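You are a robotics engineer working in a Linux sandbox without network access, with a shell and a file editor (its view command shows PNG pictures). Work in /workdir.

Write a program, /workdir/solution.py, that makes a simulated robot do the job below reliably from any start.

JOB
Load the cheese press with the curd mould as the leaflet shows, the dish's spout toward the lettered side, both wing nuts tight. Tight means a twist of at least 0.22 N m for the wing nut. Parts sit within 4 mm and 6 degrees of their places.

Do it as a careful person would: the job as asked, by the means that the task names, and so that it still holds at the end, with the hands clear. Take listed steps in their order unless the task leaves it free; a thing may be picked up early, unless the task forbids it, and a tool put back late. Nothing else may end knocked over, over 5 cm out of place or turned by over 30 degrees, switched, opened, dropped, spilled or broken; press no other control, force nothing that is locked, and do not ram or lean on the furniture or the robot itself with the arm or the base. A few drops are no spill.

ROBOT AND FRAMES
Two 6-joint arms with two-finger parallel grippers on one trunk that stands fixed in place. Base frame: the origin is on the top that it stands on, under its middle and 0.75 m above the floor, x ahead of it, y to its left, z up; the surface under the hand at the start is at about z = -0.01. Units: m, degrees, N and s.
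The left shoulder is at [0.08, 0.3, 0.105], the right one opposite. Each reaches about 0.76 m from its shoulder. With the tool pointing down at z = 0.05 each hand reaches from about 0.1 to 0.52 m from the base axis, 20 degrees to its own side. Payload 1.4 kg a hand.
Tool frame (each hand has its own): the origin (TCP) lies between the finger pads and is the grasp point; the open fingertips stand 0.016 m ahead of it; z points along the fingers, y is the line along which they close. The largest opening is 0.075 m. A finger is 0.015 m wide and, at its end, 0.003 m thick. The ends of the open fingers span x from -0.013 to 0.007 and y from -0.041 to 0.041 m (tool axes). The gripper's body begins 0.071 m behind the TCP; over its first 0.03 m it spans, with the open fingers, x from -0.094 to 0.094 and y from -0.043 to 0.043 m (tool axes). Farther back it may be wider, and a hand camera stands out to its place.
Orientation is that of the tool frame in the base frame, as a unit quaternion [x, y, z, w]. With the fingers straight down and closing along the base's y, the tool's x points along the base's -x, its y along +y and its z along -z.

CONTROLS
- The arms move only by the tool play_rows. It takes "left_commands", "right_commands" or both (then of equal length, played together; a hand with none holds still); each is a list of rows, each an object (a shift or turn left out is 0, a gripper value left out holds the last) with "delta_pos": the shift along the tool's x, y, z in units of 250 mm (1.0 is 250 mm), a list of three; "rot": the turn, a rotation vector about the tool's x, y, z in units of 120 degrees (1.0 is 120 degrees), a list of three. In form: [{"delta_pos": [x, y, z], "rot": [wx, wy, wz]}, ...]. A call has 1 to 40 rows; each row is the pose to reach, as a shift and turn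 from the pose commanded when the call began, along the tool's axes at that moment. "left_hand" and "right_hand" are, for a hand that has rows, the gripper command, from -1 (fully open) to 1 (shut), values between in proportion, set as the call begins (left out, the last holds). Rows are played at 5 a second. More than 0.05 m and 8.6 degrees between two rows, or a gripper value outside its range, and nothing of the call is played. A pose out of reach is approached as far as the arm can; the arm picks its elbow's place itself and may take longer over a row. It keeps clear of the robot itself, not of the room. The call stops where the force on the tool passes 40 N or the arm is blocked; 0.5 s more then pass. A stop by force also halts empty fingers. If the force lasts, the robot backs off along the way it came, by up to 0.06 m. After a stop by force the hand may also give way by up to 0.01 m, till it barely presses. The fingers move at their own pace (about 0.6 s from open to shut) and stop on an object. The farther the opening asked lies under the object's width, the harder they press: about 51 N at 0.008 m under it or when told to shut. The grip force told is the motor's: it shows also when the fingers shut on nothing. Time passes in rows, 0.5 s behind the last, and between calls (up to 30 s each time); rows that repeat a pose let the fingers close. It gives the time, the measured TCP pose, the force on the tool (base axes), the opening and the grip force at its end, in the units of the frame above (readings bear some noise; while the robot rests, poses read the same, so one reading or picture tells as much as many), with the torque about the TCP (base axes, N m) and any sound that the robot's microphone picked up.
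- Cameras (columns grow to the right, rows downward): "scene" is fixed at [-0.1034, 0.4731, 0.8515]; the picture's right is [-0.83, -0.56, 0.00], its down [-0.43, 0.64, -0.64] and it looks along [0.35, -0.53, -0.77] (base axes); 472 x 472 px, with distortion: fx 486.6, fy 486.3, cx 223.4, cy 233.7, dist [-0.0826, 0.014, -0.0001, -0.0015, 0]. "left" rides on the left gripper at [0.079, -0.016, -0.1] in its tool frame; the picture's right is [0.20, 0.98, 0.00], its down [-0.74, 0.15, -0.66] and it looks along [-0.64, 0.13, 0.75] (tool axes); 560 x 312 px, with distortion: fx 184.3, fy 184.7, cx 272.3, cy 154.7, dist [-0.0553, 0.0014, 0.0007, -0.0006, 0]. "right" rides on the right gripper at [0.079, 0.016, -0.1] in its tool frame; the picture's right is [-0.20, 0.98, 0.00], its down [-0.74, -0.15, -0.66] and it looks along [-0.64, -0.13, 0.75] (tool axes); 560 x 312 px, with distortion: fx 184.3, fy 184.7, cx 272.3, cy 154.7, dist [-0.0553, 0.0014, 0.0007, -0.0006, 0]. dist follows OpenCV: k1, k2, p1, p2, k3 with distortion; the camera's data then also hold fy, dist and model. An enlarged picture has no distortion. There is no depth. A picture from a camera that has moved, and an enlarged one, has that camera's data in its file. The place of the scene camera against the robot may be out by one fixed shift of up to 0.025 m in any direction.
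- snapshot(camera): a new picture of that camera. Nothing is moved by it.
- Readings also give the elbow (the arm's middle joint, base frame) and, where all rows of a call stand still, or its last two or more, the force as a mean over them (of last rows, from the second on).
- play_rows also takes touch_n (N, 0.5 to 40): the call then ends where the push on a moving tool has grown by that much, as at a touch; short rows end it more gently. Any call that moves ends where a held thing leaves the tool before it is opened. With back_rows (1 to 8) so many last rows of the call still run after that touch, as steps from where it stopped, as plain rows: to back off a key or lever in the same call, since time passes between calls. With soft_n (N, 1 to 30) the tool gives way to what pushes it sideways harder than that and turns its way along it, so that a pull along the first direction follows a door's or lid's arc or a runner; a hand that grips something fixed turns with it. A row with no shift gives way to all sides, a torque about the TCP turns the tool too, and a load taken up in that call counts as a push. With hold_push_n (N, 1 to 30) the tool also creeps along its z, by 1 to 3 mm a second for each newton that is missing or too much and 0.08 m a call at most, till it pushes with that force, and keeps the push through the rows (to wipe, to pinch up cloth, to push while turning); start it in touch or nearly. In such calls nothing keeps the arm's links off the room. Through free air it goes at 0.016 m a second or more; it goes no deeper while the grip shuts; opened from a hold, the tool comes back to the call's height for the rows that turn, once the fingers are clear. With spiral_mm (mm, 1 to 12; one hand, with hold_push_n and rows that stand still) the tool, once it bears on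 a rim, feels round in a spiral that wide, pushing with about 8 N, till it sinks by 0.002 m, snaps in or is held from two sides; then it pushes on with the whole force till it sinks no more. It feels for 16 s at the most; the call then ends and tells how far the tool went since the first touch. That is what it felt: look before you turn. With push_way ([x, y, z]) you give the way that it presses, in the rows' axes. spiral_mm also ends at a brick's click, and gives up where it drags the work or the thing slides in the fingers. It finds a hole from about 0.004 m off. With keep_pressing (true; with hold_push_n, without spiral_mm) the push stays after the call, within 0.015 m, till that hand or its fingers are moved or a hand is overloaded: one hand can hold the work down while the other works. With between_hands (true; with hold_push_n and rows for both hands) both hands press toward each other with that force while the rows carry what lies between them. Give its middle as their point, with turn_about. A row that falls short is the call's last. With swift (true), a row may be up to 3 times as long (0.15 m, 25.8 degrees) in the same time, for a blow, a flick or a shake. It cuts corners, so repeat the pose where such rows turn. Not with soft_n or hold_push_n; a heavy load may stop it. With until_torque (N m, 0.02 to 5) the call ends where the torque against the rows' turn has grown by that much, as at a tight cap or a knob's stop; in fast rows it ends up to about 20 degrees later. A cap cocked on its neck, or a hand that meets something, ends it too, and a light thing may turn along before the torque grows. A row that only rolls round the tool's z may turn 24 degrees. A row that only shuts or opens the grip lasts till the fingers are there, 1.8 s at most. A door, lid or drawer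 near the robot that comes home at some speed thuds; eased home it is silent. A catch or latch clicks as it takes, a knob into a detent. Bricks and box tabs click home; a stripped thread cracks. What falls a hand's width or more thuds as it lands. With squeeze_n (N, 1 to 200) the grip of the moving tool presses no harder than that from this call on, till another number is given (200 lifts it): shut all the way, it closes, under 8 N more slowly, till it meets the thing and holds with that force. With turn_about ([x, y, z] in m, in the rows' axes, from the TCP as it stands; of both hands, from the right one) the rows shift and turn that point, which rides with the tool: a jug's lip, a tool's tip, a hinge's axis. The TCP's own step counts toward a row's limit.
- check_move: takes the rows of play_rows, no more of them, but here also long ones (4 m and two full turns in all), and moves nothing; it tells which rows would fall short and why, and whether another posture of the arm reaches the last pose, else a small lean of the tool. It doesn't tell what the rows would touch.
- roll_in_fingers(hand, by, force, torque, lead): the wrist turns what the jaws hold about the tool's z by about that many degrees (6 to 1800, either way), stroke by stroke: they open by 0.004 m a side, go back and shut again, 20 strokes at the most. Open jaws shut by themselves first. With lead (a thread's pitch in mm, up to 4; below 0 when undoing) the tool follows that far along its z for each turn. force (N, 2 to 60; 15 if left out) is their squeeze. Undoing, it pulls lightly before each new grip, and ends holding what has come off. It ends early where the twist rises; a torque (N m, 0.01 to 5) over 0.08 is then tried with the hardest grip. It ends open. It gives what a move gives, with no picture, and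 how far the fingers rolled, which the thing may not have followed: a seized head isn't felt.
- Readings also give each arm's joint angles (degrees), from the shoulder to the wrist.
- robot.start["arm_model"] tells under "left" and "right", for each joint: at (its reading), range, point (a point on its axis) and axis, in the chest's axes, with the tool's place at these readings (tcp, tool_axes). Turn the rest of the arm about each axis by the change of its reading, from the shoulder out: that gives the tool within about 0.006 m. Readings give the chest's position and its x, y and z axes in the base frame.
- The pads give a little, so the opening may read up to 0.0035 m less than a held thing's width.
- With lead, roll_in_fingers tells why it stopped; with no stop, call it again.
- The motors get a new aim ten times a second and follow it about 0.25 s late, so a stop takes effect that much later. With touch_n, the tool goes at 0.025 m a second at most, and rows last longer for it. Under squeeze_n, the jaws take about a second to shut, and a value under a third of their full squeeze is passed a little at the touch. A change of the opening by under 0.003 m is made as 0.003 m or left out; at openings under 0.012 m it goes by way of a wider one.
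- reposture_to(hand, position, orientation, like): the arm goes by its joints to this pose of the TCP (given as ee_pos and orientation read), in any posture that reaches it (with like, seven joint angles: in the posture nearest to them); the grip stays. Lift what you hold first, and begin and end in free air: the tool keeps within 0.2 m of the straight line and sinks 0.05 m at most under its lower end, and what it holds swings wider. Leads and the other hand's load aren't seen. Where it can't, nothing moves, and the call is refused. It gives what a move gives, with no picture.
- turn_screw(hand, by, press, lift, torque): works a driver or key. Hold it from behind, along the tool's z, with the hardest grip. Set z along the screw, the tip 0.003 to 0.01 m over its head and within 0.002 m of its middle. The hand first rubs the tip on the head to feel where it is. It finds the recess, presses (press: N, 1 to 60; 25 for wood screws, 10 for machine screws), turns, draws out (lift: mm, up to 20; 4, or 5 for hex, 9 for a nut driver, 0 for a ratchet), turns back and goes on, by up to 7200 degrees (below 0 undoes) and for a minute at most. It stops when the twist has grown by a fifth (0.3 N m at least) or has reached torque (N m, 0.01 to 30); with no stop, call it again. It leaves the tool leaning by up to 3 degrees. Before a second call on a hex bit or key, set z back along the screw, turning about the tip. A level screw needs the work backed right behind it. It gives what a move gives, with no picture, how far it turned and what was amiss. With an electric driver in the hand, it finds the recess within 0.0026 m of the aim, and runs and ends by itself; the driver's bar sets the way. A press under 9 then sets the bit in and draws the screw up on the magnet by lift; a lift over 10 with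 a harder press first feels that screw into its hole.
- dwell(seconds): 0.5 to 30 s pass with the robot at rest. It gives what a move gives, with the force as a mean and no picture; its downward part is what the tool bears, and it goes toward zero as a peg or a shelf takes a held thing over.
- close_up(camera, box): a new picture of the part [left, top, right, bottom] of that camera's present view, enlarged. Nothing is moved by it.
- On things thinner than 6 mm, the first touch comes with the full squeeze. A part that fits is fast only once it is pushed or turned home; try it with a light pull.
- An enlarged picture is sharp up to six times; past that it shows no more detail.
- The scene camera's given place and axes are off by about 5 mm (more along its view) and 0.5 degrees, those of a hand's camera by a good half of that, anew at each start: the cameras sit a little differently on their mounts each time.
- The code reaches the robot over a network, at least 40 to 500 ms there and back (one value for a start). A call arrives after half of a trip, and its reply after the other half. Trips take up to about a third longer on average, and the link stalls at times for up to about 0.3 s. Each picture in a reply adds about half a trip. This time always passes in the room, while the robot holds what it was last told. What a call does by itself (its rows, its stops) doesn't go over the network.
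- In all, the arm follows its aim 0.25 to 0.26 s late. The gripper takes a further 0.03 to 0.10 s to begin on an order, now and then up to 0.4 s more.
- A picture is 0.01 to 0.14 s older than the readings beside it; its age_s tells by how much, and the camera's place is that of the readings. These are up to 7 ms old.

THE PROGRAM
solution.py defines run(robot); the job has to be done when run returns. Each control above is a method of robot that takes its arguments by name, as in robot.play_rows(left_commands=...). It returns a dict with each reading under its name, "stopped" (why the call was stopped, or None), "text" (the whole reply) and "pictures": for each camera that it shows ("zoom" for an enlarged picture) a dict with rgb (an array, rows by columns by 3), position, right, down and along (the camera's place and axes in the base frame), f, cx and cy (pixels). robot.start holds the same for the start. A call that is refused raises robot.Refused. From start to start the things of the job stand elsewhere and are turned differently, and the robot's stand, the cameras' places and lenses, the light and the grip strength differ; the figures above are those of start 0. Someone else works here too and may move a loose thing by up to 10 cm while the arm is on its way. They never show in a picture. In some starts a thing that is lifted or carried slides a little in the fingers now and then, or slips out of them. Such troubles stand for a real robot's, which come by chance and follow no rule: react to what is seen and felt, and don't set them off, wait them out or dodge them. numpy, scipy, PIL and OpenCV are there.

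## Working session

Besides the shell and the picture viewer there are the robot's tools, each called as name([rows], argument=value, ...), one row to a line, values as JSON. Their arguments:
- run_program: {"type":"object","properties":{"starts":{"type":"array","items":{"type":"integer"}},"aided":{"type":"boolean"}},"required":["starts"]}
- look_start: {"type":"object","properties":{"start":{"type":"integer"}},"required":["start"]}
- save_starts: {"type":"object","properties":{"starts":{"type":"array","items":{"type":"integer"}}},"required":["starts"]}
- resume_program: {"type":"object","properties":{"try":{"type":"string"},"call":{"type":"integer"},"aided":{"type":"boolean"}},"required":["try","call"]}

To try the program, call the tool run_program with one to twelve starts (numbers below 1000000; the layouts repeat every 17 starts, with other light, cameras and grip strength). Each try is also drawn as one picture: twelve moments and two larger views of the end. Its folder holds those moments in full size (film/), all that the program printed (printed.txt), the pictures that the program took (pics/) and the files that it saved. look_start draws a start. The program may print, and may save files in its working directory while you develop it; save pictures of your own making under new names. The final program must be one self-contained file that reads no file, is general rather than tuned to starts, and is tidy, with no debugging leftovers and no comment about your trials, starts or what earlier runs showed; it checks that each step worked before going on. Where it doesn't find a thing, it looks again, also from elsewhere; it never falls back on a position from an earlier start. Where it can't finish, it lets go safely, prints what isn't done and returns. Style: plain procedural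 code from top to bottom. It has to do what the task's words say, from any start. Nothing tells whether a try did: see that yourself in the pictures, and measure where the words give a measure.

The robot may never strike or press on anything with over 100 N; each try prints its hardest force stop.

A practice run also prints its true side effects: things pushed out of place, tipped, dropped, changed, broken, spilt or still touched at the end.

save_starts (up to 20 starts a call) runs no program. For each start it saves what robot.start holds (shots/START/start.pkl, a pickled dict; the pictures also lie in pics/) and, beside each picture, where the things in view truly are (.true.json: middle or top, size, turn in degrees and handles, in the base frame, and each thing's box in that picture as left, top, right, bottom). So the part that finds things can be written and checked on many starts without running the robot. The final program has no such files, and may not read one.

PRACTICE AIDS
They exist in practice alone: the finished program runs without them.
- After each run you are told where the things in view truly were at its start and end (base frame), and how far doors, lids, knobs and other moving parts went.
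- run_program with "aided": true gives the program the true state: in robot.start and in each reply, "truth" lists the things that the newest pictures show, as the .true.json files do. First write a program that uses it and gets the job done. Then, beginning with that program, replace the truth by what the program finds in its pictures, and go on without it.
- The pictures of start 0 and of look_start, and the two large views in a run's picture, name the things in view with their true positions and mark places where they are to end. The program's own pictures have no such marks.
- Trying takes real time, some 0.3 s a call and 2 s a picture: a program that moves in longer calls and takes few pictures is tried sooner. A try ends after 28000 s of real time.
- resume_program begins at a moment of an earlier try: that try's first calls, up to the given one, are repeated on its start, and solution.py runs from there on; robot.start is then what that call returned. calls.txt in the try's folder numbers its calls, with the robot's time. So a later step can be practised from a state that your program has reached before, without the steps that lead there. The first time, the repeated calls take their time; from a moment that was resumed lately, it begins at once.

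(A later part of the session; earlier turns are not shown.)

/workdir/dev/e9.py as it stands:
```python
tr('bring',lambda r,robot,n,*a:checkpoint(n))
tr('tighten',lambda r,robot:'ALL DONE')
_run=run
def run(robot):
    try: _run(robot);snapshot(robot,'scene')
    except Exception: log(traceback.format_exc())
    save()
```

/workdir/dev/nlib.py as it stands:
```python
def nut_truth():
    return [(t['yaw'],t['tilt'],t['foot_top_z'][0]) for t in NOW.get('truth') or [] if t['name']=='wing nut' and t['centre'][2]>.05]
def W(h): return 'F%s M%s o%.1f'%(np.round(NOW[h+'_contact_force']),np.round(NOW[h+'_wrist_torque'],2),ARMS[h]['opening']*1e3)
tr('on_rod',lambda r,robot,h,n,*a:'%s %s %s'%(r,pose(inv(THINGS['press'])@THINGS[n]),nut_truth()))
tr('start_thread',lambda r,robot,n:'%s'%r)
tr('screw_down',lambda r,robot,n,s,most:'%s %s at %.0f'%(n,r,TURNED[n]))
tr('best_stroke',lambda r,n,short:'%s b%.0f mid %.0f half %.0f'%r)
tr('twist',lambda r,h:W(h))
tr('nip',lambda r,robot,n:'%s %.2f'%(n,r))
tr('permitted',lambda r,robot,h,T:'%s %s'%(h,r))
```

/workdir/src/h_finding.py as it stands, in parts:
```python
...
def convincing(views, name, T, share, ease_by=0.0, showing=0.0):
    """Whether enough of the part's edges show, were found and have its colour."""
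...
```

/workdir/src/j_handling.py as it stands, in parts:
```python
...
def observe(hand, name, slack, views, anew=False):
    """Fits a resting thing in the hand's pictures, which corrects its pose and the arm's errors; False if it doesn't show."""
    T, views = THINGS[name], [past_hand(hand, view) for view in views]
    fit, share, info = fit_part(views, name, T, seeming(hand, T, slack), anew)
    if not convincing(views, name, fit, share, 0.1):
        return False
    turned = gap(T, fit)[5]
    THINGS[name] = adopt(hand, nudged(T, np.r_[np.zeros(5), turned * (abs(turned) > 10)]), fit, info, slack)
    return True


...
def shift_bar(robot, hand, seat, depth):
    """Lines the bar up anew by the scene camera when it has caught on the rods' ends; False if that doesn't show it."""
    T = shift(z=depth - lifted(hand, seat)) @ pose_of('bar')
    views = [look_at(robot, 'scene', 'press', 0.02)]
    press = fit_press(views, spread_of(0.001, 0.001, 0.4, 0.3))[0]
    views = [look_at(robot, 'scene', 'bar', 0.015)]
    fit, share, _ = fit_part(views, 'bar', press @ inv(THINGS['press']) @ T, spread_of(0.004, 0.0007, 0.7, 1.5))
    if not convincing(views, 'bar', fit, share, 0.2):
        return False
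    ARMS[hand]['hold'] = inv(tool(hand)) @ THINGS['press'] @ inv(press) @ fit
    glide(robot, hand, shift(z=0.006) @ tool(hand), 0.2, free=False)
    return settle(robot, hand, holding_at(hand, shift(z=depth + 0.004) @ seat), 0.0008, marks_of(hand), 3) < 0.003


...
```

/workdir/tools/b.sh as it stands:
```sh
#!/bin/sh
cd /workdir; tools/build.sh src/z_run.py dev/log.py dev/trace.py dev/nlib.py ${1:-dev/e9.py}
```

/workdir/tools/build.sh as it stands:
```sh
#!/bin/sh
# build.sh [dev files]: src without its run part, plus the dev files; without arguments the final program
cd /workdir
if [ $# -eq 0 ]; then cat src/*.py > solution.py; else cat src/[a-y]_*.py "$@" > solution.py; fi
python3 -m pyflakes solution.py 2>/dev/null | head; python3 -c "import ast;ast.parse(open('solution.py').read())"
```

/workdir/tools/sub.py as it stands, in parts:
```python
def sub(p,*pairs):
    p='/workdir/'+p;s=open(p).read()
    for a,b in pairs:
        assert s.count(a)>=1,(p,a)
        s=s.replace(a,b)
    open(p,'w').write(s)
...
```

```bash
cd /workdir && for d in runs/033_*; do echo "== $d"; awk '/RESTING/{f=1} /END|lookout/{f=0} f' $d/log.txt | grep -E "RESTING|fit_p|shift_bar|stir|RESULT|Error|TROUBLE" | sed -E 's/ +/ /g; s/\[\(.press bar.*//' | cut -c9-80 | tr '\n' '|' | sed 's/RESTING/\nR/g; s/fit_press/P/g; s/fit_part/B/g; s/share //g; s/step //g; s/stir [^|]*/stir/g'; echo; done
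```

```text
== runs/033_start1
 
R 25.4 [ 5.8 -6.1 167.5] y179.9 t4.6| P #38 press 0.68 [ 0.2 -0.2 -0.5 0.5 -0.1 -0.1]| B #39 bar 0.74 [-0.3 2.1 -0.1 -0.6 0.1 0.7]| shift_bar True [ -0.3 0.2 173.9] y180.0 t6.3 | stir| RESULT True| 
R 25.0 [ -5. -5.6 167.1] y179.9 t4.6| P #55 press 0.68 [ 0.3 -0.1 -0.2 0.4 -0.3 -0.1]| B #56 bar 0.75 [ 0.3 2. -0.1 -0.6 0.2 0.7]| shift_bar True [ -0.3 0.6 173.8] y179.9 t6.0 | RESULT True| 
R 24.9 [ -2.5 6.3 166.9] y-180.0 t3.9| P #71 press 0.67 [ 0.3 -0.2 -0.2 0.3 -0.4 -0.1]| B #72 bar 0.74 [ 0.2 1.6 -0.1 -0.7 0. 0.8]| shift_bar True [ 0.1 0.4 173.9] y-179.8 t5.5 | stir| RESULT True|
== runs/033_start11
 
R 28.3 [ -7.3 -4.2 170.7] y-0.1 t0.4| P #29 press 0.54 [ 0.2 -0.3 0.1 -0.5 -0.5 -0.1]| B #30 bar 0.66 [ 2.1 1.7 0. -0.3 -0.1 0.7]| shift_bar True [ -0.2 0.3 174.8] y-0.0 t0.2 | stir| RESULT True| 
R 28.3 [ -6.1 3. 170.4] y-0.3 t0.7| P #51 press 0.54 [ 0.2 -0.3 0.1 -0.6 -0.5 -0.1]| B #52 bar 0.69 [ 2.8 2. 0.1 -0.2 0.3 0.8]| shift_bar True [ -0.5 0.3 176.4] y0.0 t0.3 | stir| RESULT True| 
R 27.1 [ 4.5 8. 168.6] y-0.2 t1.0| P #71 press 0.54 [ 0.2 -0.3 0.2 -0.5 -0.5 -0.1]| B #72 bar 0.69 [ 3. 1. 0. -0.5 0.3 0.9]| shift_bar True [ -0.8 -0.2 174.7] y-0.1 t0.1 | stir| stir| RESULT False|
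== runs/033_start18
 
R 33.3 [ 2. -7.5 174. ] y-0.1 t5.5| P #37 press 0.68 [ 0.3 -0. -0.2 0.4 -0.6 -0.1]| B #38 bar 0.78 [ 5. -3. 0.1 0.3 0.8 0.3]| shift_bar True [ -0.1 -0.3 174.1] y-0.1 t6.6 | stir| stir| RESULT True| 
R 27.4 [ -5.8 2. 169.7] y0.0 t4.4| P #58 press 0.69 [ 0.3 -0.1 -0.2 0.4 -0.7 -0.1]| B #59 bar 0.82 [ 5. -1.8 -0. -0.1 0.3 -0.1]| shift_bar True [ 0.1 -0.3 173.7] y0.1 t5.6 | stir| RESULT True| 
R 31.7 [ 4.8 -5.9 171.8] y-0.2 t8.2| P #76 press 0.67 [ 0.2 -0.1 -0.3 0.4 -0.5 -0.1]| B #77 bar 0.75 [ 4.9 -3.3 0.1 0.4 1.4 0.2]| shift_bar True [ -0.9 0.1 174.2] y-0.1 t8.4 | stir| RESULT True|
== runs/033_start3
 
R 30.4 [ 3.9 -6.6 171.9] y179.6 t5.9| P #27 press 0.60 [-0.1 -0.1 0.1 -0.4 -0.6 0. ]| B #28 bar 0.74 [ 4.3 3.8 -0.1 -0. 1.1 0.2]| shift_bar True [ -0.2 0.7 174.1] y179.9 t6.8 | RESULT True| 
R 30.7 [ 5.9 -4.9 172.2] y179.5 t6.2| P #46 press 0.60 [-0.1 -0.1 0. -0.4 -0.6 0.1]| B #47 bar 0.74 [ 6.3 3.7 -0. -0. 1.5 0.3]| shift_bar True [ 0.2 0.2 174.1] y179.9 t7.6 | RESULT True| 
R 29.4 [ -3. -7.8 170.6] y179.6 t6.6| P #66 press 0.60 [-0. -0.1 0. -0.4 -0.7 0. ]| B #67 bar 0.74 [ 6.3 4.4 -0. -0.2 1.6 0.5]| shift_bar True [ -0.6 -0. 172.6] y-180.0 t7.5 | stir| RESULT True|
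== runs/033_start30
 
R 30.8 [ 6.6 9. 172.2] y-0.1 t1.2| P #45 press 0.51 [ 0.4 0.7 -0. -0.8 -0. -0.2]| B #46 bar 0.80 [ 0.1 -0.5 -0.1 -0.6 0.1 1.3]| shift_bar True [ 0.9 -0.4 174.1] y-0.1 t0.1 | stir| stir| RESULT False| 
R 26.0 [ 1.2 -7.3 168.2] y-0.5 t0.5| P #61 press 0.52 [ 0.4 0.7 -0. -0.8 -0. -0.2]| B #62 bar 0.78 [-0.5 -1.9 -0.1 -0.2 -0.2 1.2]| shift_bar True [ -0.3 -0.6 174.4] y0.0 t0.1 | RESULT True| 
R 25.6 [ 8.3 6.2 167.4] y-0.4 t0.7| P #79 press 0.52 [ 0.4 0.7 -0.1 -0.8 0.1 -0.2]| B #80 bar 0.79 [-0.4 -1.4 -0.1 -0.4 -0.1 0.9]| shift_bar True [ -0.4 -0.4 173.9] y0.1 t0.1 | RESULT True|
== runs/033_start31
 
R 27.7 [ -3.7 -1. 169.4] y179.5 t1.2| P #51 press 0.60 [-0.2 0.1 -0.3 -1. -0.6 0.2]| B #52 bar 0.74 [ 0.3 0.8 -0.1 -0.1 0.5 0.4]| shift_bar True [ 0.7 -0.3 173.5] y-180.0 t0.2 | stir| RESULT True| 
R 28.4 [ -5.5 -5.2 170.5] y179.6 t0.6| P #65 press 0.60 [-0.2 0.1 -0.3 -1.1 -0.6 0.3]| B #66 bar 0.75 [ 0.3 -1.6 -0.2 0.2 0.5 0.6]| shift_bar True [ 0.5 0.7 172.3] y180.0 t0.2 | RESULT True| 
R 30.0 [ -6.1 -0.3 172.1] y179.7 t0.8| P #81 press 0.60 [-0.1 0.1 -0.3 -1. -0.6 0.2]| B #82 bar 0.74 [ 1.5 1. -0. 0.1 0.5 0.3]| shift_bar True [ 0.7 0.2 173.6] y-179.9 t0.1 | stir| RESULT True|
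== runs/033_start33
 
R 26.2 [ 4.7 -3.3 167.4] y179.7 t1.2| P #47 press 0.53 [-0.2 -0.2 -0.2 -0.6 -0.3 0.2]| B #48 bar 0.73 [ 1.2 1.8 -0. -0.1 0.3 0.6]| shift_bar True [ 0.3 0.7 173.2] y-180.0 t0.1 | RESULT True| 
R 27.5 [ -7.6 0. 169.6] y179.8 t0.8| P #63 press 0.52 [ 0. -0.1 -0.1 -0.5 -0.4 0.1]| B #64 bar 0.72 [ 0.1 1.9 -0.1 0.1 0.5 0.7]| shift_bar True [ -0.1 0.7 174. ] y179.9 t0.2 | RESULT True| 
R 25.7 [ 8.1 4.9 167.2] y179.3 t1.0| P #81 press 0.54 [-0.1 -0.2 -0.2 -0.5 -0.3 0.2]| B #82 bar 0.72 [-0.2 1.4 -0.1 -0. 0.4 0.6]| shift_bar True [ -0.1 -0.9 172.2] y-180.0 t0.3 | RESULT True|
== runs/033_start5
 
R 31.6 [ -4.2 -6.4 173.4] y179.4 t8.3| P #30 press 0.70 [ 0. 0.2 0. -0.2 -0.4 0.3]| B #31 bar 0.65 [ 5.5 -0.5 0.2 0.9 0.5 -0.3]| shift_bar True [ 0.7 -0. 173.9] y179.9 t9.7 | RESULT True| 
R 32.2 [ 7. 1.9 174.3] y179.3 t7.2| P #46 press 0.71 [ 0.1 0.1 0.1 -0.3 -0.4 0.3]| B #47 bar 0.64 [ 5.9 -1.7 0.2 0.7 0.3 -0.3]| shift_bar True [ -0.1 -0.5 173.4] y179.8 t9.5 | RESULT True| 
R 32.1 [ 1.2 6.9 174.7] y179.6 t7.1| P #62 press 0.70 [ 0.1 0.1 0.2 -0.3 -0.5 0.3]| B #63 bar 0.59 [ 7.8 -3. 0.1 0.5 0.5 -0.4]| shift_bar True [ -0. -0.1 173.3] y-179.8 t9.1 | stir| RESULT True|
== runs/033_start7
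 
R 32.3 [ 3.9 -5.4 174.3] y179.8 t1.3| P #31 press 0.59 [-0.1 -0. 0.2 0.8 -0.2 -0. ]| B #32 bar 0.76 [-0.5 2.9 -0.4 -1.1 0.5 0.7]| shift_bar True [ -0.9 0.4 173.5] y179.9 t0.3 | RESULT True| 
R 28.3 [ 8. 7.3 170.6] y179.9 t0.7| P #47 press 0.60 [-0.2 0.1 0.3 0.9 -0.2 -0. ]| B #48 bar 0.76 [-0.3 1.3 -0.5 -0.9 0.4 0.5]| shift_bar True [ -0.2 -0.1 173.5] y180.0 t0.2 | RESULT True| 
R 27.7 [ 5.8 8.2 169.9] y179.6 t0.9| P #65 press 0.61 [-0.2 0.1 0.3 0.8 -0.2 -0. ]| B #66 bar 0.77 [ 0.7 1.4 -0.4 -0.9 0.6 0.6]| shift_bar True [ 0.4 0.2 173.7] y180.0 t0.1 | RESULT True|
== runs/033_start9
 
R 26.7 [ -1.7 -7.2 169. ] y-0.3 t0.6| P #35 press 0.54 [ 0.1 -0. 0.1 -0.4 -0.5 0.1]| B #36 bar 0.45 [ 0.3 0.3 0. 0.4 -0.1 0.9]| shift_bar False [ -1.7 -7.2 169. ] y-0.3 t0.6 | 
R 26.0 [ -4.3 -2.7 168. ] y-0.4 t0.6| P #53 press 0.54 [ 0.1 -0. 0.1 -0.4 -0.5 0.1]| B #54 bar 0.43 [ 1.1 0.2 0. 0.1 -0.1 0.8]| shift_bar False [ -4.3 -2.7 168. ] y-0.4 t0.6 | 
R 24.7 [ -6. -5.4 167.5] y-0.3 t0.4| P #73 press 0.54 [ 0.1 -0. 0.1 -0.4 -0.5 0.1]| B #74 bar 0.47 [ 1.6 0.1 0. 0. -0. 0.7]| shift_bar False [ -6. -5.4 167.5] y-0.3 t0.4 |
```

```bash
cd /workdir && python3 - <<'E'
import sys;sys.path.insert(0,'tools')
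from sub import *
sub('src/j_handling.py',("convincing(views, 'bar', fit, share, 0.2)","convincing(views, 'bar', fit, share, 0.3)"))
E
cat src/k_screwing.py; for s in 1 5; do grep -n -B8 -A6 "STOP .*limit" runs/032_start$s/log.txt | cut -c1-210; done
```

```text
# ---------------------------------------------------------------- the wing nuts

PITCH = 0.00125
BITE = 0.0016  # how far a nut drops over its rod's end before the thread takes
RUN_DOWN = 360 * (ROD_TOP - BITE - SEAT['bar'][1] - height_of('bar')) / PITCH  # degrees from there to the level bar
TURNED = {}  # how many degrees each nut has gone since
CLEAR_OF_WINGS = 0.06
ASKEW = 32  # degrees by which the wings may stand off the jaws' faces while these grip the hub
# Twists in N m as read, with the wrist's friction of up to 0.15 in them.
SNUG, TIGHT, AMPLE = 0.25, 0.40, 0.50


def start_thread(robot, name):
    """Sets the held nut on its rod and turns it till a pull doesn't take it off."""
    hand = holder(name)
    arm, TURNED[name] = ARMS[hand], 0.0
    for radius in (0.002, 0.004, 0.005, 0.006):
        found = strain(hand, name, seat_of(name) @ turns(2, ANY_TURN) @ inv(arm['hold']), arm['release'], 0.004)
        _, half, middle = min((worst - half / 10, half, middle) for half in (30, 40, 50)
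                              for worst, middle in zip(over_swing(found, half), ANY_TURN))
        seat = line_up(robot, hand, middle + half, 0.005)
        lower(robot, hand, seat, -0.005)
        stir(robot, hand, seat, radius)
        pressed = upright(seat, pose_of(name)[2, 3] - 0.005)
        swing = [pressed @ turn(z=-angle) for angle in range(0, 2 * half + 1, 5)]
        drive(robot, hand, [angles(hand, holding_at(hand, T)) for T in swing], free=False)
        down = lifted(hand, swing[-1])
        if lower(robot, hand, swing[-1], down + 0.011) < down + 0.004:
            lower(robot, hand, upright(pose_of(name)), 0)
            return let_go(robot, hand)
        glide(robot, hand, holding_at(hand, shift(z=0.03) @ swing[-1]))
    raise Trouble(f'the {name} does not take on its thread')


def on_rod(robot, hand, name, press_too=False):
    """Finds how the nut sits on its rod; False if it doesn't show there."""
    views = [look_at(robot, hand, name, 0.012)]
    if press_too:
        sight_press(robot, hand, views)
    for slack, anew in ((spread_of(0.0002, 0.0005, 0.3, 90), False), (spread_of(0.0005, 0.002, 0.3, 90), True)):
        height = np.clip(THINGS[name][2, 3], ROD_TOP - 0.015, ROD_TOP)
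        THINGS[name] = shift(*seat_of(name)[:2, 3], height) @ turn(z=yaw_of(THINGS[name]))
        if observe(hand, name, slack, views, anew):
            return True
    return not press_too and on_rod(robot, hand, name, True)


def best_stroke(name, short):
    """The hand that turns the nut most easily, its tool's lean, and the middle and half width of its strokes.

    A short stroke begins square to two flats of the hub, best to those where the fingers come next to the wings.
    """
    leans, middles, choices = np.arange(-35, 36, 5.0), yaw_of(THINGS[name]) + ANY_TURN, []
    tools = shift(*seat_of(name)[:2, 3], THINGS[name][2, 3] + 0.006) @ turns(2, middles)[:, None] @ leaning(leans)
    for hand in HANDS:
        found = strain(hand, name, tools, CLEAR_OF_WINGS, 0.003, ['bar', 'press']) + (leans / 25) ** 2
        for half in (10, 20) if short else (40, 50, 60):
            poor = [{160: 0, 30: 1.5}.get((a + half) % 180, np.inf) if short else 0 for a in ANY_TURN]
            total = over_swing(found, half) - half / 5 + np.c_[poor]
            m, n = np.unravel_index(np.argmin(total), total.shape)
            choices.append((total[m, n], hand, leans[n], middles[m], half))
    return min(choices)[1:]


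def over_nut(name, stroke, angle, rise=0.0):
    """Joint readings with the jaws at the nut's hub or so high above, at that angle of the stroke."""
    hand, lean, middle, _ = stroke
    foot = THINGS[name][:3, 3]
    return leaned(hand, shift(*foot + (0.006 + rise) * UP) @ turn(z=middle + angle) @ leaning(lean), foot, 2.0)


def reach_nut(robot, name, short=False):
    """Takes the better hand over the nut and gives its stroke; None if the nut doesn't show on its rod."""
    bearings_taken(robot, best_stroke(name, short)[0])
    stroke = best_stroke(name, short)
    hand, half = stroke[0], stroke[3]
    jaws(robot, hand, CLEAR_OF_WINGS)
    for angle in (0, min(half, 30), -min(half, 30)):
        travel(robot, hand, over_nut(name, stroke, angle, 0.035))
        if on_rod(robot, hand, name, True):
            return stroke
    return None


def twist(hand):
    return NOW[hand + '_wrist_torque'][2]


def leave_nut(robot, hand, name):
    jaws(robot, hand, CLEAR_OF_WINGS)
    on_rod(robot, hand, name)
    glide(robot, hand, shift(z=0.04) @ tool(hand))


def screw_down(robot, name, stroke, most):
    """Turns the nut by its hub, stroke by stroke, by so many degrees; True if it came to resist before that."""
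    hand, lean, middle, half = stroke

    def swung():
        return wrap(yaw_of(tool(hand) @ inv(leaning(lean))) - middle)

    def wings():
        return yaw_of(THINGS[name]) - middle

    def swing(to, rise=0.0):
        return [over_nut(name, stroke, angle, rise) for angle in np.linspace(swung(), to, int(abs(to - swung()) / 7.2) + 2)[1:]]

    turned, snug, rise = 0.0, False, 0.03
    for _ in range(int(most / 50) + 5):
        were = wings()
        trailing = (were - half + ASKEW) % 180
        first = half if trailing < 195 - 2 * half else half + trailing - 180
        drive(robot, hand, swing(first, rise), 1.45, wait=3, **jaws_at(hand, CLEAR_OF_WINGS))
        if rise:
            glide(robot, hand, tool(hand, over_nut(name, stroke, first)), 0.25)
        seen, rise = on_rod(robot, hand, name), 0.0
        slip = wrap(2 * (wings() - were)) / 2
        turned -= slip
        if not seen or turned > most - 10:
            break
        if abs(slip) > 15:
            continue
        settle(robot, hand, tool(hand, over_nut(name, stroke, first)), 0.0025, tries=2)
        before, askew = swung(), wrap(2 * (wings() - swung())) / 2
        path = swing(max(-half, first - most + turned), -0.001)
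        snug = not drive(robot, hand, path, 1.45, False, 5, until_torque=0.35, **jaws_at(hand, 0)) or twist(hand) > SNUG
        # The shutting jaws square the nut to the nearest flats of its eight-sided hub.
        gone = before - swung() + (askew - np.copysign(22.5, askew)) * (ARMS[hand]['opening'] < 0.02)
        turned += gone
        THINGS[name] = THINGS[name] @ shift(z=-PITCH * gone / 360) @ turn(z=-gone)
        if snug or turned > most - 10:
            break
    TURNED[name] += turned
    leave_nut(robot, hand, name)
    return snug


def pair_nuts():
    """Gives each nut the rod that it is more easily brought to."""
    one, other = PARTS[5:]
    totals = []
    for _ in range(2):
        totals.append(sum(min(best_grip(name, seat_of(name), ANY_TURN, True)[0], 9) for name in (one, other)))
        THINGS[one], THINGS[other] = THINGS[other], THINGS[one]
    if totals[1] < totals[0]:
        THINGS[one], THINGS[other] = THINGS[other], THINGS[one]


def run_down(robot, name):
    """Turns the first nut down to the level bar's top, the second till it is snug; False if it isn't on its rod."""
    goal = RUN_DOWN + (900 if name == PARTS[-1] else -150)
    for _ in range(6):
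        stroke, before = reach_nut(robot, name), TURNED.setdefault(name, 0.0)
        if stroke is None:
            forget(name)
            return False
        snug = screw_down(robot, name, stroke, goal - before)
        if TURNED[name] > goal - 30 or snug and not before + 45 < TURNED[name] < RUN_DOWN - 700:
            return True
    raise Trouble(f'the {name} does not run down its thread')


def nip(robot, name):
    """Turns the nut on in short steps till it is amply tight or the stroke ends; gives the greatest twist."""
    for _ in range(3):
        were = yaw_of(THINGS[name])
        stroke = reach_nut(robot, name, short=True)
        slip = wrap(2 * (yaw_of(THINGS[name]) - were)) / 2
        if stroke and abs(slip) < 7:
            break
    else:
        raise Trouble(f'the {name} does not show on its rod')
    hand, half, most = stroke[0], stroke[3], 0.0
    drive(robot, hand, [over_nut(name, stroke, slip + half, 0.03)])
    glide(robot, hand, tool(hand, over_nut(name, stroke, slip + half)), 0.25)
    on_rod(robot, hand, name)
    settle(robot, hand, tool(hand, over_nut(name, stroke, slip + half)), 0.002, tries=2)
    jaws(robot, hand, 0)
    for angle in range(half - 4, -half - 1, -4):
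        drive(robot, hand, [over_nut(name, stroke, slip + angle, -0.001)], free=False)
        most = max(most, twist(hand))
        if most > AMPLE:
            break
    leave_nut(robot, hand, name)
    return most


def tighten(robot):
    """Tightens the nuts by turns, since each loads or eases the other, till three in a row were tight."""
    firm, why = 0, 'the nuts do not get tight'
    for name in PARTS[5:] * 8:
        try:
            most = nip(robot, name)
            stroke = most < SNUG and reach_nut(robot, name)
            if stroke:
                screw_down(robot, name, stroke, 540)
        except (Trouble, robot.Refused) as trouble:
            most, why = 0.0, trouble
        firm = firm + 1 if most > TIGHT else 0
        if firm == 3:
            break
    else:
        raise Trouble(why)
    for name in PARTS[5:]:
        if THINGS[name][2, 3] > ROD_TOP - BITE - 0.002 and TURNED[name] < RUN_DOWN / 2:
            raise Trouble(f'the {name} is stuck above the bar')
847-[1682.3]    observe second nut True [  0.  -95.  166.4] y-59.6 t0.1
848-[1682.3]   on_rod True [  0.  -95.  166.4] y-59.6 t0.1 [(-33.0, 0, 0.16), (117.0, 0, 0.165)]
849-[1688.2]   settle left off 1.8 [ 0.2  1.6  1.   0.3 -0.2  0.4]
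850-[1692.0]   twist F[-4. -0. -0.] M[0.08 0.17 0.1 ] o13.7
851-[1697.6]     fit_part #229 second nut share 0.58 step [-0.4  3.2  0.6  0.7 -0.  -0.9]
852-[1697.6]    observe second nut True [ -0.  -95.  166.3] y-103.6 t0.0
853-[1697.6]   on_rod True [ -0.  -95.  166.3] y-103.6 t0.0 [(-33.0, 0, 0.16), (72.0, 0, 0.165)]
854-[1703.5]   settle left off 2.4 [-0.3 -2.2 -1.2 -0.4  0.3 -0.1]
855:[1704.7]   note STOP stopped in row 1 (left hand): the force on the tool passed its limit at 40 N (the readings are from after the stop); the commanded pose is now the measured one | time: 1704.7 left_ee_po
856-[1705.7]   steady stopped in row 1 (left hand): the force on the tool passed its limit at 40 N (the readings are from after the stop); the commanded pose is now the measured one
857-[1708.5]   jaws left 0.060 -> 0.0597 0N call 587
858-[1708.5]     fit_part #230 second nut share 0.58 step [-0.2  1.8  0.   0.   0.1 -4.1]
859-[1708.5]    observe second nut True [ -0.1 -94.9 166.2] y-122.7 t0.1
860-[1708.5]   on_rod True [ -0.1 -94.9 166.2] y-122.7 t0.1 [(-33.0, 0, 0.16), (52.0, 0, 0.165)]
861-[1711.0]   glide left True miss [-0.2 -0.1  1.2 -2.4 -3.6 -0. ] F[ 0.  0. -1.]
471-[ 563.1]    observe first nut True [  0.   95.  165.8] y172.5 t0.1
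472-[ 563.1]   on_rod True [  0.   95.  165.8] y172.5 t0.1 [(166.0, 0, 0.162)]
473-[ 568.4]   settle left off 1.8 [-0.6  1.3  1.5  0.5  0.   0.3]
474-[ 572.8]   twist F[-2. -3. -1.] M[-0.04  0.11  0.07] o13.7
475-[ 578.0]     fit_part #138 first nut share 0.47 step [-2.6  1.9  0.3  0.4  0.4  0.2]
476-[ 578.0]    observe first nut True [ -0.   95.  165.6] y128.0 t0.0
477-[ 578.0]   on_rod True [ -0.   95.  165.6] y128.0 t0.0 [(121.0, 0, 0.162)]
478-[ 583.2]   settle left off 1.6 [-0.1 -0.7 -2.3 -0.4  0.2  0.1]
479:[ 587.4]   note STOP stopped in row 16 (left hand): the force on the tool passed its limit at 40 N (the readings are from after the stop); the commanded pose is now the measured one | time: 587.4 left_ee_po
480-[ 588.2]   steady stopped in row 16 (left hand): the force on the tool passed its limit at 40 N (the readings are from after the stop); the commanded pose is now the measured one
481-[ 590.6]   jaws left 0.060 -> 0.0596 0N call 293
482-[ 590.6]     fit_part #139 first nut share 0.51 step [ 2.6 -0.5  0.1 -0.1 -0.5  1.3]
483-[ 590.6]    observe first nut True [  0.   95.  165.3] y52.4 t0.0
484-[ 590.6]   on_rod True [  0.   95.  165.3] y52.4 t0.0 [(45.0, 0, 0.161)]
485-[ 592.6]   glide left True miss [ 0.8  0.4  0.3  0.1 -0.5 -0. ] F[-3. -1. -4.]
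```

```bash
cd /workdir && tools/b.sh
```

```text
(no output)
```

run_program(starts=[21,31,34,36,40,41,42,44,45,47,49,28], aided=true)

```text
start 21: the program ran to its end; ended at 1776 s after 643 calls; force stops 0; side effects: none; picture: runs/034_start21/film.png
truly, at the start (base frame, m): whey dish middle [0.278, 0.055, 0.007], turned -131.0 degrees; curd mould middle [0.167, -0.159, 0.037], turned -108.0 degrees; follower plate middle [0.471, -0.394, 0.011], turned 101.0 degrees; pressure block middle [0.163, -0.571, 0.022], turned 123.0 degrees; press bar middle [0.224, -0.468, 0.006], turned -5.0 degrees; wing nut middle [0.429, -0.191, 0.009], turned 112.0 degrees; wing nut middle [0.434, -0.576, 0.009], turned 146.0 degrees
truly, at the end (base frame, m): whey dish middle [0.313, -0.254, 0.035], turned -83.0 degrees; curd mould middle [0.327, -0.252, 0.068], turned -172.0 degrees; follower plate middle [0.326, -0.251, 0.096], turned 84.0 degrees; pressure block middle [0.326, -0.252, 0.115], turned -151.0 degrees; press bar middle [0.327, -0.251, 0.149], turned -84.0 degrees; wing nut middle [0.317, -0.157, 0.17], turned 149.0 degrees; wing nut middle [0.338, -0.346, 0.17], turned 21.0 degrees

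start 31: the program ran to its end; ended at 1767 s after 656 calls; force stops 0; side effects: none; picture: runs/034_start31/film.png
truly, at the start (base frame, m): whey dish middle [0.407, 0.375, 0.005], turned 44.0 degrees; curd mould middle [0.403, 0.202, 0.035], turned 90.0 degrees; follower plate middle [0.416, -0.012, 0.009], turned 60.0 degrees; pressure block middle [0.032, -0.123, 0.02], turned 11.0 degrees; press bar middle [0.255, -0.346, 0.004], turned -4.0 degrees; wing nut middle [0.392, -0.185, 0.007], turned 37.0 degrees; cheese press leaflet middle [0.624, -0.076, 0.128], turned -87.0 degrees
truly, at the end (base frame, m): whey dish middle [0.29, 0.012, 0.033], turned -92.0 degrees; curd mould middle [0.304, 0.012, 0.066], turned 60.0 degrees; follower plate middle [0.305, 0.013, 0.094], turned -73.0 degrees; pressure block middle [0.305, 0.013, 0.113], turned 30.0 degrees; press bar middle [0.305, 0.014, 0.147], turned 88.0 degrees; wing nut middle [0.308, 0.108, 0.168], turned 84.0 degrees; wing nut middle [0.302, -0.082, 0.168], turned -159.0 degrees

start 34: the program ran to its end; ended at 1451 s after 573 calls; force stops 0; side effects: none; picture: runs/034_start34/film.png
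truly, at the start (base frame, m): whey dish middle [0.312, 0.274, 0.0], turned -94.0 degrees; curd mould middle [0.341, 0.089, 0.03], turned -20.0 degrees; follower plate middle [0.294, -0.221, 0.004], turned -179.0 degrees; pressure block middle [0.182, -0.227, 0.015], turned 88.0 degrees; press bar middle [0.294, -0.397, -0.001], turned -66.0 degrees; wing nut middle [0.372, -0.166, 0.002], turned 91.0 degrees; wing nut middle [0.414, -0.288, 0.002], turned 56.0 degrees; cheese press leaflet middle [0.563, -0.078, 0.123], turned -85.0 degrees
truly, at the end (base frame, m): whey dish middle [0.205, 0.009, 0.028], turned -89.0 degrees; curd mould middle [0.221, 0.01, 0.061], turned -29.0 degrees; follower plate middle [0.22, 0.01, 0.089], turned 152.0 degrees; pressure block middle [0.221, 0.01, 0.108], turned -71.0 degrees; press bar middle [0.22, 0.009, 0.142], turned 90.0 degrees; wing nut middle [0.222, -0.085, 0.163], turned -126.0 degrees; wing nut middle [0.22, 0.105, 0.163], turned -176.0 degrees

start 36: the program ran to its end; ended at 4933 s after 1847 calls; force stops 0; side effects: none; picture: runs/034_start36/film.png
truly, at the start (base frame, m): whey dish middle [0.216, 0.334, 0.005], turned 38.0 degrees; curd mould middle [0.416, 0.234, 0.035], turned 81.0 degrees; follower plate middle [0.491, -0.1, 0.009], turned 47.0 degrees; pressure block middle [0.347, -0.135, 0.02], turned -6.0 degrees; press bar middle [0.178, -0.189, 0.004], turned -65.0 degrees; wing nut middle [0.286, -0.21, 0.007], turned -45.0 degrees; cheese press leaflet middle [0.605, 0.216, 0.128], turned -78.0 degrees
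truly, at the end (base frame, m): whey dish middle [0.296, 0.092, 0.033], turned -84.0 degrees; curd mould middle [0.311, 0.094, 0.066], turned 35.0 degrees; follower plate middle [0.311, 0.093, 0.094], turned 44.0 degrees; pressure block middle [0.312, 0.093, 0.113], turned 31.0 degrees; press bar middle [0.312, 0.093, 0.147], turned -84.0 degrees; wing nut middle [0.301, 0.188, 0.167], turned 0.0 degrees; wing nut middle [0.334, -0.014, 0.168], turned -97.0 degrees
Stopped, because the second nut is nowhere to be seen. Not done: placing the second nut, tightening the nuts.

start 40: the program ran to its end; ended at 10851 s after 3464 calls; force stops 0; side effects: none; picture: runs/034_start40/film.png
truly, at the start (base frame, m): whey dish middle [0.147, -0.069, 0.007], turned -71.0 degrees; curd mould middle [0.38, 0.159, 0.037], turned 143.0 degrees; follower plate middle [0.306, -0.33, 0.011], turned -6.0 degrees; pressure block middle [0.411, -0.24, 0.022], turned -104.0 degrees; press bar middle [0.115, -0.509, 0.006], turned 43.0 degrees; wing nut middle [0.429, -0.129, 0.009], turned -135.0 degrees; wing nut middle [0.155, -0.194, 0.009], turned -38.0 degrees; cheese press leaflet middle [0.643, -0.129, 0.13], turned -103.0 degrees
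truly, at the end (base frame, m): whey dish middle [0.287, -0.109, 0.035], turned -94.0 degrees; curd mould middle [0.301, -0.11, 0.068], turned 140.0 degrees; pressure block middle [0.301, -0.111, 0.115], turned -89.0 degrees; press bar middle [0.302, -0.111, 0.149], turned -94.0 degrees; wing nut middle [0.429, -0.129, 0.009], turned -135.0 degrees; wing nut middle [0.285, -0.145, 0.17], turned -99.0 degrees
Stopped, because the first nut is nowhere to be seen. Not done: placing the first nut, placing the second nut, tightening the nuts.

start 41: the program ran to its end; ended at 1864 s after 705 calls; force stops 0; side effects: none; picture: runs/034_start41/film.png
truly, at the start (base frame, m): whey dish middle [0.169, 0.162, 0.003], turned 117.0 degrees; curd mould middle [0.147, -0.024, 0.033], turned -171.0 degrees; follower plate middle [0.427, -0.233, 0.007], turned 83.0 degrees; pressure block middle [0.141, -0.406, 0.018], turned 8.0 degrees; press bar middle [0.517, -0.414, 0.002], turned 166.0 degrees; wing nut middle [0.106, -0.16, 0.005], turned -55.0 degrees; wing nut middle [0.174, -0.18, 0.005], turned -103.0 degrees; cheese press leaflet middle [0.629, -0.056, 0.126], turned -85.0 degrees
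truly, at the end (base frame, m): whey dish middle [0.295, -0.094, 0.031], turned -87.0 degrees; curd mould middle [0.311, -0.094, 0.064], turned -150.0 degrees; follower plate middle [0.31, -0.093, 0.092], turned 103.0 degrees; pressure block middle [0.309, -0.093, 0.111], turned 153.0 degrees; press bar middle [0.309, -0.093, 0.145], turned -88.0 degrees; wing nut middle [0.313, -0.188, 0.166], turned -147.0 degrees; wing nut middle [0.304, 0.001, 0.166], turned 89.0 degrees

start 42: the program ran to its end; ended at 2018 s after 728 calls; force stops 0; side effects: none; picture: runs/034_start42/film.png
truly, at the start (base frame, m): whey dish middle [0.238, 0.382, 0.007], turned 161.0 degrees; curd mould middle [0.437, 0.265, 0.037], turned -158.0 degrees; follower plate middle [0.23, -0.205, 0.011], turned -38.0 degrees; pressure block middle [0.217, -0.102, 0.022], turned -134.0 degrees; press bar middle [0.425, -0.319, 0.006], turned 77.0 degrees; wing nut middle [0.19, -0.002, 0.008], turned -180.0 degrees; wing nut middle [0.303, -0.308, 0.008], turned -160.0 degrees; cheese press leaflet middle [0.661, 0.024, 0.129], turned -96.0 degrees
truly, at the end (base frame, m): whey dish middle [0.288, 0.079, 0.035], turned -92.0 degrees; curd mould middle [0.303, 0.078, 0.068], turned 166.0 degrees; follower plate middle [0.302, 0.079, 0.095], turned -100.0 degrees; pressure block middle [0.302, 0.079, 0.114], turned -86.0 degrees; press bar middle [0.301, 0.079, 0.148], turned 89.0 degrees; wing nut middle [0.304, 0.174, 0.169], turned -64.0 degrees; wing nut middle [0.299, -0.016, 0.169], turned -41.0 degrees

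start 44: the program ran to its end; ended at 1688 s after 626 calls; force stops 0; side effects: none; picture: runs/034_start44/film.png
truly, at the start (base frame, m): whey dish middle [0.211, 0.182, 0.003], turned 31.0 degrees; curd mould middle [0.435, 0.044, 0.033], turned 29.0 degrees; follower plate middle [0.094, -0.158, 0.007], turned -70.0 degrees; pressure block middle [0.201, -0.037, 0.018], turned -2.0 degrees; press bar middle [0.329, -0.345, 0.002], turned -83.0 degrees; wing nut middle [0.158, -0.314, 0.005], turned 110.0 degrees; wing nut middle [0.479, -0.12, 0.005], turned 137.0 degrees; cheese press leaflet middle [0.661, -0.038, 0.126], turned -98.0 degrees
truly, at the end (base frame, m): whey dish middle [0.284, -0.044, 0.031], turned -94.0 degrees; curd mould middle [0.298, -0.044, 0.064], turned 5.0 degrees; follower plate middle [0.299, -0.043, 0.092], turned 57.0 degrees; pressure block middle [0.3, -0.044, 0.111], turned -156.0 degrees; press bar middle [0.299, -0.043, 0.145], turned 86.0 degrees; wing nut middle [0.305, 0.051, 0.165], turned 71.0 degrees; wing nut middle [0.293, -0.139, 0.166], turned 34.0 degrees

start 45: the program ran to its end; ended at 2566 s after 959 calls; force stops 0; side effects: none; picture: runs/034_start45/film.png
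truly, at the start (base frame, m): whey dish middle [0.296, 0.28, 0.0], turned -126.0 degrees; curd mould middle [0.151, 0.051, 0.03], turned 113.0 degrees; follower plate middle [0.13, -0.117, 0.004], turned -88.0 degrees; pressure block middle [0.332, -0.166, 0.015], turned 48.0 degrees; press bar middle [0.465, -0.113, -0.001], turned 62.0 degrees; wing nut middle [0.208, -0.378, 0.002], turned -30.0 degrees; wing nut middle [0.265, -0.231, 0.002], turned 80.0 degrees; cheese press leaflet middle [0.662, 0.064, 0.123], turned -92.0 degrees
truly, at the end (base frame, m): whey dish middle [0.289, 0.023, 0.028], turned -90.0 degrees; curd mould middle [0.304, 0.023, 0.061], turned 142.0 degrees; follower plate middle [0.304, 0.023, 0.089], turned -173.0 degrees; pressure block middle [0.305, 0.024, 0.108], turned 58.0 degrees; press bar middle [0.302, 0.025, 0.142], turned 90.0 degrees; wing nut middle [0.304, 0.119, 0.163], turned 95.0 degrees; wing nut middle [0.303, -0.071, 0.163], turned -112.0 degrees

start 47: the program ran to its end; ended at 1910 s after 703 calls; force stops 1, the hardest at 40 N; side effects: none; picture: runs/034_start47/film.png
truly, at the start (base frame, m): whey dish middle [0.331, 0.332, 0.003], turned -107.0 degrees; curd mould middle [0.161, 0.111, 0.033], turned -86.0 degrees; follower plate middle [0.465, 0.102, 0.007], turned 107.0 degrees; pressure block middle [0.43, -0.315, 0.018], turned -12.0 degrees; press bar middle [0.421, -0.119, 0.002], turned 95.0 degrees; wing nut middle [0.064, -0.147, 0.005], turned -165.0 degrees; wing nut middle [0.321, -0.222, 0.005], turned 47.0 degrees; cheese press leaflet middle [0.659, 0.11, 0.126], turned -89.0 degrees
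truly, at the end (base frame, m): whey dish middle [0.294, 0.037, 0.031], turned -88.0 degrees; curd mould middle [0.31, 0.038, 0.064], turned -179.0 degrees; follower plate middle [0.31, 0.038, 0.092], turned 139.0 degrees; pressure block middle [0.309, 0.037, 0.111], turned 89.0 degrees; press bar middle [0.309, 0.037, 0.146], turned 91.0 degrees; wing nut middle [0.306, 0.132, 0.172], turned 164.0 degrees; wing nut middle [0.311, -0.058, 0.162], turned -43.0 degrees
Stopped, because the first nut is stuck above the bar. Not done: tightening the nuts.

start 49: the program ran to its end; ended at 2173 s after 700 calls; force stops 1, the hardest at 40 N; side effects: none; picture: runs/034_start49/film.png
truly, at the start (base frame, m): whey dish middle [0.283, 0.343, 0.004], turned -28.0 degrees; curd mould middle [0.448, 0.205, 0.034], turned -88.0 degrees; follower plate middle [0.473, -0.035, 0.008], turned -94.0 degrees; pressure block middle [0.174, -0.14, 0.019], turned -104.0 degrees; press bar middle [0.479, -0.296, 0.003], turned 93.0 degrees; wing nut middle [0.46, 0.102, 0.005], turned -112.0 degrees; wing nut middle [0.269, -0.125, 0.005], turned 44.0 degrees; cheese press leaflet middle [0.692, 0.096, 0.127], turned -90.0 degrees
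truly, at the end (base frame, m): whey dish middle [0.311, 0.069, 0.032], turned -91.0 degrees; curd mould middle [0.326, 0.069, 0.065], turned -142.0 degrees; follower plate middle [0.325, 0.069, 0.093], turned -96.0 degrees; pressure block middle [0.326, 0.068, 0.112], turned -86.0 degrees; press bar middle [0.325, 0.071, 0.146], turned -91.0 degrees; wing nut middle [0.327, 0.165, 0.166], turned 97.0 degrees; wing nut middle [0.325, -0.025, 0.166], turned -150.0 degrees

start 28: the program ran to its end; ended at 1540 s after 597 calls; force stops 0; side effects: none; picture: runs/034_start28/film.png
truly, at the start (base frame, m): whey dish middle [0.296, 0.28, 0.0], turned -126.0 degrees; curd mould middle [0.151, 0.051, 0.03], turned 113.0 degrees; follower plate middle [0.13, -0.117, 0.004], turned -88.0 degrees; pressure block middle [0.332, -0.166, 0.015], turned 48.0 degrees; press bar middle [0.465, -0.113, -0.001], turned 62.0 degrees; wing nut middle [0.208, -0.378, 0.002], turned -30.0 degrees; wing nut middle [0.265, -0.231, 0.002], turned 80.0 degrees; cheese press leaflet middle [0.662, 0.064, 0.123], turned -92.0 degrees
truly, at the end (base frame, m): whey dish middle [0.288, 0.024, 0.028], turned -90.0 degrees; curd mould middle [0.303, 0.025, 0.061], turned 143.0 degrees; follower plate middle [0.304, 0.025, 0.089], turned 110.0 degrees; pressure block middle [0.305, 0.025, 0.108], turned 47.0 degrees; press bar middle [0.302, 0.024, 0.142], turned 90.0 degrees; wing nut middle [0.304, 0.119, 0.163], turned -86.0 degrees; wing nut middle [0.303, -0.071, 0.163], turned -102.0 degrees
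```

```bash
cd /workdir; awk '/CHECKPOINT first nut/{f=1} f' runs/034_start36/log.txt | sed -E 's/ +/ /g' | cut -c1-150 | head -75
```

```text
[1020.1] CHECKPOINT first nut call 384
[1020.1] best_grip second nut 2.1 right b-25 o36
[1021.7] jaws right 0.036 -> 0.0357 0N call 386
[1033.3] travel left q[-130. 11. 68. 81. 90. 0.] miss [ 0. 2.3 -0. 0.2 -0.3 -1. ]
[1033.3] permitted right True
[1044.0] travel right q[ 29. -10. 113. 70. 112. 75.] miss [-1.5 0.9 -1. 0.3 0.4 -0.1]
[1044.0] fit_part #159 second nut share 0.63 step [ 1. -9.6 -6.9 -1.5 0. -0.7]
[1044.0] observe second nut True [ -58.9 -295.3 -0.2] y129.3 t0.0
[1045.8] glide right True miss [-1.1 0.4 -0.4 0.5 0.2 -0.2] F[-0. 2. 2.]
[1045.8] settle right off 1.3 [-1.1 0.4 -0.4 0.5 0.2 -0.2]
[1045.8] fit_part #160 second nut share 0.62 step [ 0.4 -1. 0.1 0.1 -0.2 0. ]
[1045.8] observe second nut True [ -58.9 -295.8 0. ] y129.5 t0.0
[1048.4] glide right True miss [ 0.6 -0.6 -1. -0. 0.5 0. ] F[-1. 1. 3.]
[1048.4] settle right off 1.0 [ 0.6 -0.6 -1. -0. 0.5 0. ]
[1048.4] fit_part #161 second nut share 0.62 step [-0.3 -0.3 1.2 -0. -0.1 0.3]
[1048.4] observe second nut True [ -59.3 -296. 0.1] y129.7 t0.0
[1053.8] settle right off 1.3 [ 1.2 0.5 0.5 -0. 0.1 -0. ]
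[1055.9] glide right True miss [-1.7 0. -1.4 0.2 -0.1 0.1] F[ 0. -0. 1.]
[1065.6] settle right off 0.7 [-0.2 -0. -1.1 -0.1 -0.1 -0.1]
[1065.6] fit_part #162 second nut share 0.63 step [ 0.7 1. 0.4 0.4 -0.1 -0. ]
[1065.6] observe second nut True [ -59.2 -295.9 0. ] y129.8 t0.1
[1067.6] jaws right 0.000 -> 0.0228 57N call 401
[1070.1] glide right True miss [-0.4 -0.5 2.5 -0. 0. -0. ] F[-0. -1. -4.]
[1070.1] fit_part #163 second nut share 0.65 step [ 0.5 -0.4 -0.1 0.5 -0.2 0.1]
[1070.1] check_hold True part [ -60.3 -297.6 42.4] y129.9 t0.6
[1070.1] take second nut True
[1070.1] lookout [-0. -0. 0. 1.4 -1.4 0. ]
[1082.3] travel right q[ 43. 23. 57. 85. 67. -57.] miss [-1.4 -1.4 2.4 -0.2 -0.2 -0.4]
[1082.3] fit_part #164,165 second nut share 0.57 step [-0.1 -0.1 0. -0.5 -0. 0. ]
[1082.3] check_hold True part [ -1.6 -96.3 202.5] y-80.3 t1.8
[1082.3] fit_press #166,164,165 press share 0.40 step [-10.8 4.6 7.8 1.2 0.5 1. ]
[1082.3] fit_press #166,164,165 press share 0.46 step [-0.1 0.7 -0.4 0.1 -0. 0. ]
[1082.3] sight_press True [ 1.6 -0. 0.4 -0.4 2.4 -1.6]
[1086.8] glide right True miss [ 0.8 -1.4 -3.7 -0.6 0.2 0.1] F[4. 5. 3.]
[1091.7] settle right off 1.0 [ 0.7 -0. -1.2 -0.2 -0.1 0.1]
[1091.7] fit_part #167,168 second nut share 0.58 step [-0.1 -0. 0. 0.2 0.3 -0. ]
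[1091.7] check_hold True part [ 0.6 -95.2 181.8] y-79.9 t0.2
[1091.7] fit_press #169,167,168 press share 0.46 step [ 0.4 -0.6 -0.1 -0. -0. -0.1]
[1091.7] sight_press True [ 1.7 0. 0.4 -0.4 2.4 -1.6]
[1103.6] settle right off 0.8 [-0.5 0.4 -0.4 0.1 0.3 0. ]
[1103.6] fit_part #170,171 second nut share 0.57 step [-0.1 -0.2 0.1 0.2 0.4 -0. ]
[1103.6] check_hold True part [ -0.6 -94.7 174.8] y-80.0 t0.7
[1103.6] fit_press #172,170,171 press share 0.47 step [-0.7 -0.2 0.9 -0.2 -0. 0.1]
[1103.6] sight_press True [ 1.6 0. 0.7 -0.7 2.3 -1.5]
[1110.2] ease right miss [-0.7 0.4 1.7 0.2 0. -0. ] F[5. 3. 4.]
[1113.0] note STOP stopped in row 9 (right hand): the held thing left the tool; the commanded pose is now the measured one | time: 1113.0 left_ee_pos:
[1113.8] steady stopped in row 9 (right hand): the held thing left the tool; the commanded pose is now the measured one
[1114.7] stir [-1.8 3.9 -3. 1. -0.5 -0. ] F[-1. -3. -2.]
[1124.6] ease right miss [-1.2 0.1 6.8 1.2 -0.9 -0.1] F[-3. -4. -4.]
[1125.9] glide right True miss [ 0.3 0.1 5.2 0.9 -0.8 -0.1] F[-3. -5. -5.]
[1125.9] lookout [ 0. 0. -0. 1.4 -1.4 0. ]
[1133.5] travel right q[ 43. 21. 59. 84. 66. -58.] miss [ 0.7 -1.2 3.7 0.1 -0.5 -0.6]
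[1133.5] check_hold False part [ 0.8 -96.2 203.7] y-80.6 t2.4
[1133.5] TROUBLE the second nut has slipped
[1133.5] forget second nut
[1149.6] travel right q[-130. 12. 67. 82. 90. 0.] miss [ 0. 1.7 -0.7 0.2 0.2 -0.1]
[1149.6] fit_part #176 second nut share 0.58 step [ 0.8 4. -0.2 0.1 0. 15.7]
[1149.6] fit_part #176 second nut-lying share 0.20 step [-1.7 8.3 3. -0. -0. 98.2]
[1149.6] fit_part #176 second nut-upturned share 0.24 step [ 0.3 -4.9 -1.5 0. -0. 20.7]
[1149.6] recognise scene second nut [('second nut', '[216.8 -42. 0. ] y15.7 t0.0')]
[1149.6] best_grip second nut 2.6 right b-25 o36
[1154.1] jaws right 0.036 -> 0.0360 0N call 433
[1154.1] permitted right True
[1166.8] travel right q[ 62. -1. 106. 57. 106. 46.] miss [0.3 1.7 2.5 0. 0.2 0.1]
[1166.8] fit_part #177 second nut share 0.64 step [ 3.5 0.7 -2.2 0. -0.7 -0.2]
[1166.8] observe second nut True [ -98.1 -114.6 -0. ] y9.1 t0.0
[1166.8] settle right off 3.5 [-1.7 1.1 4.8 -0. 0.9 0.3]
[1166.8] fit_part #178 second nut share 0.65 step [-0.7 -0.3 0.5 0.1 -0.1 0.3]
[1166.8] observe second nut True [ -98.4 -114.8 0. ] y9.4 t0.0
[1170.2] glide right True miss [-0.9 1.6 0.6 -0.1 0.1 -0.1] F[0. 1. 2.]
[1170.2] settle right off 1.8 [-0.9 1.6 0.6 -0.1 0.1 -0.1]
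[1170.2] fit_part #179 second nut share 0.64 step [-0. 0.4 0.5 0.1 -0. 0.1]
[1170.2] observe second nut True [ -98.4 -114.8 0. ] y9.5 t0.0
[1171.8] glide right True miss [ 2.5 -0.6 1.4 0.2 -0.3 -0. ] F[-1. 2. 2.]
[1171.8] settle right off 2.7 [ 2.5 -0.6 1.4 0.2 -0.3 -0. ]
```

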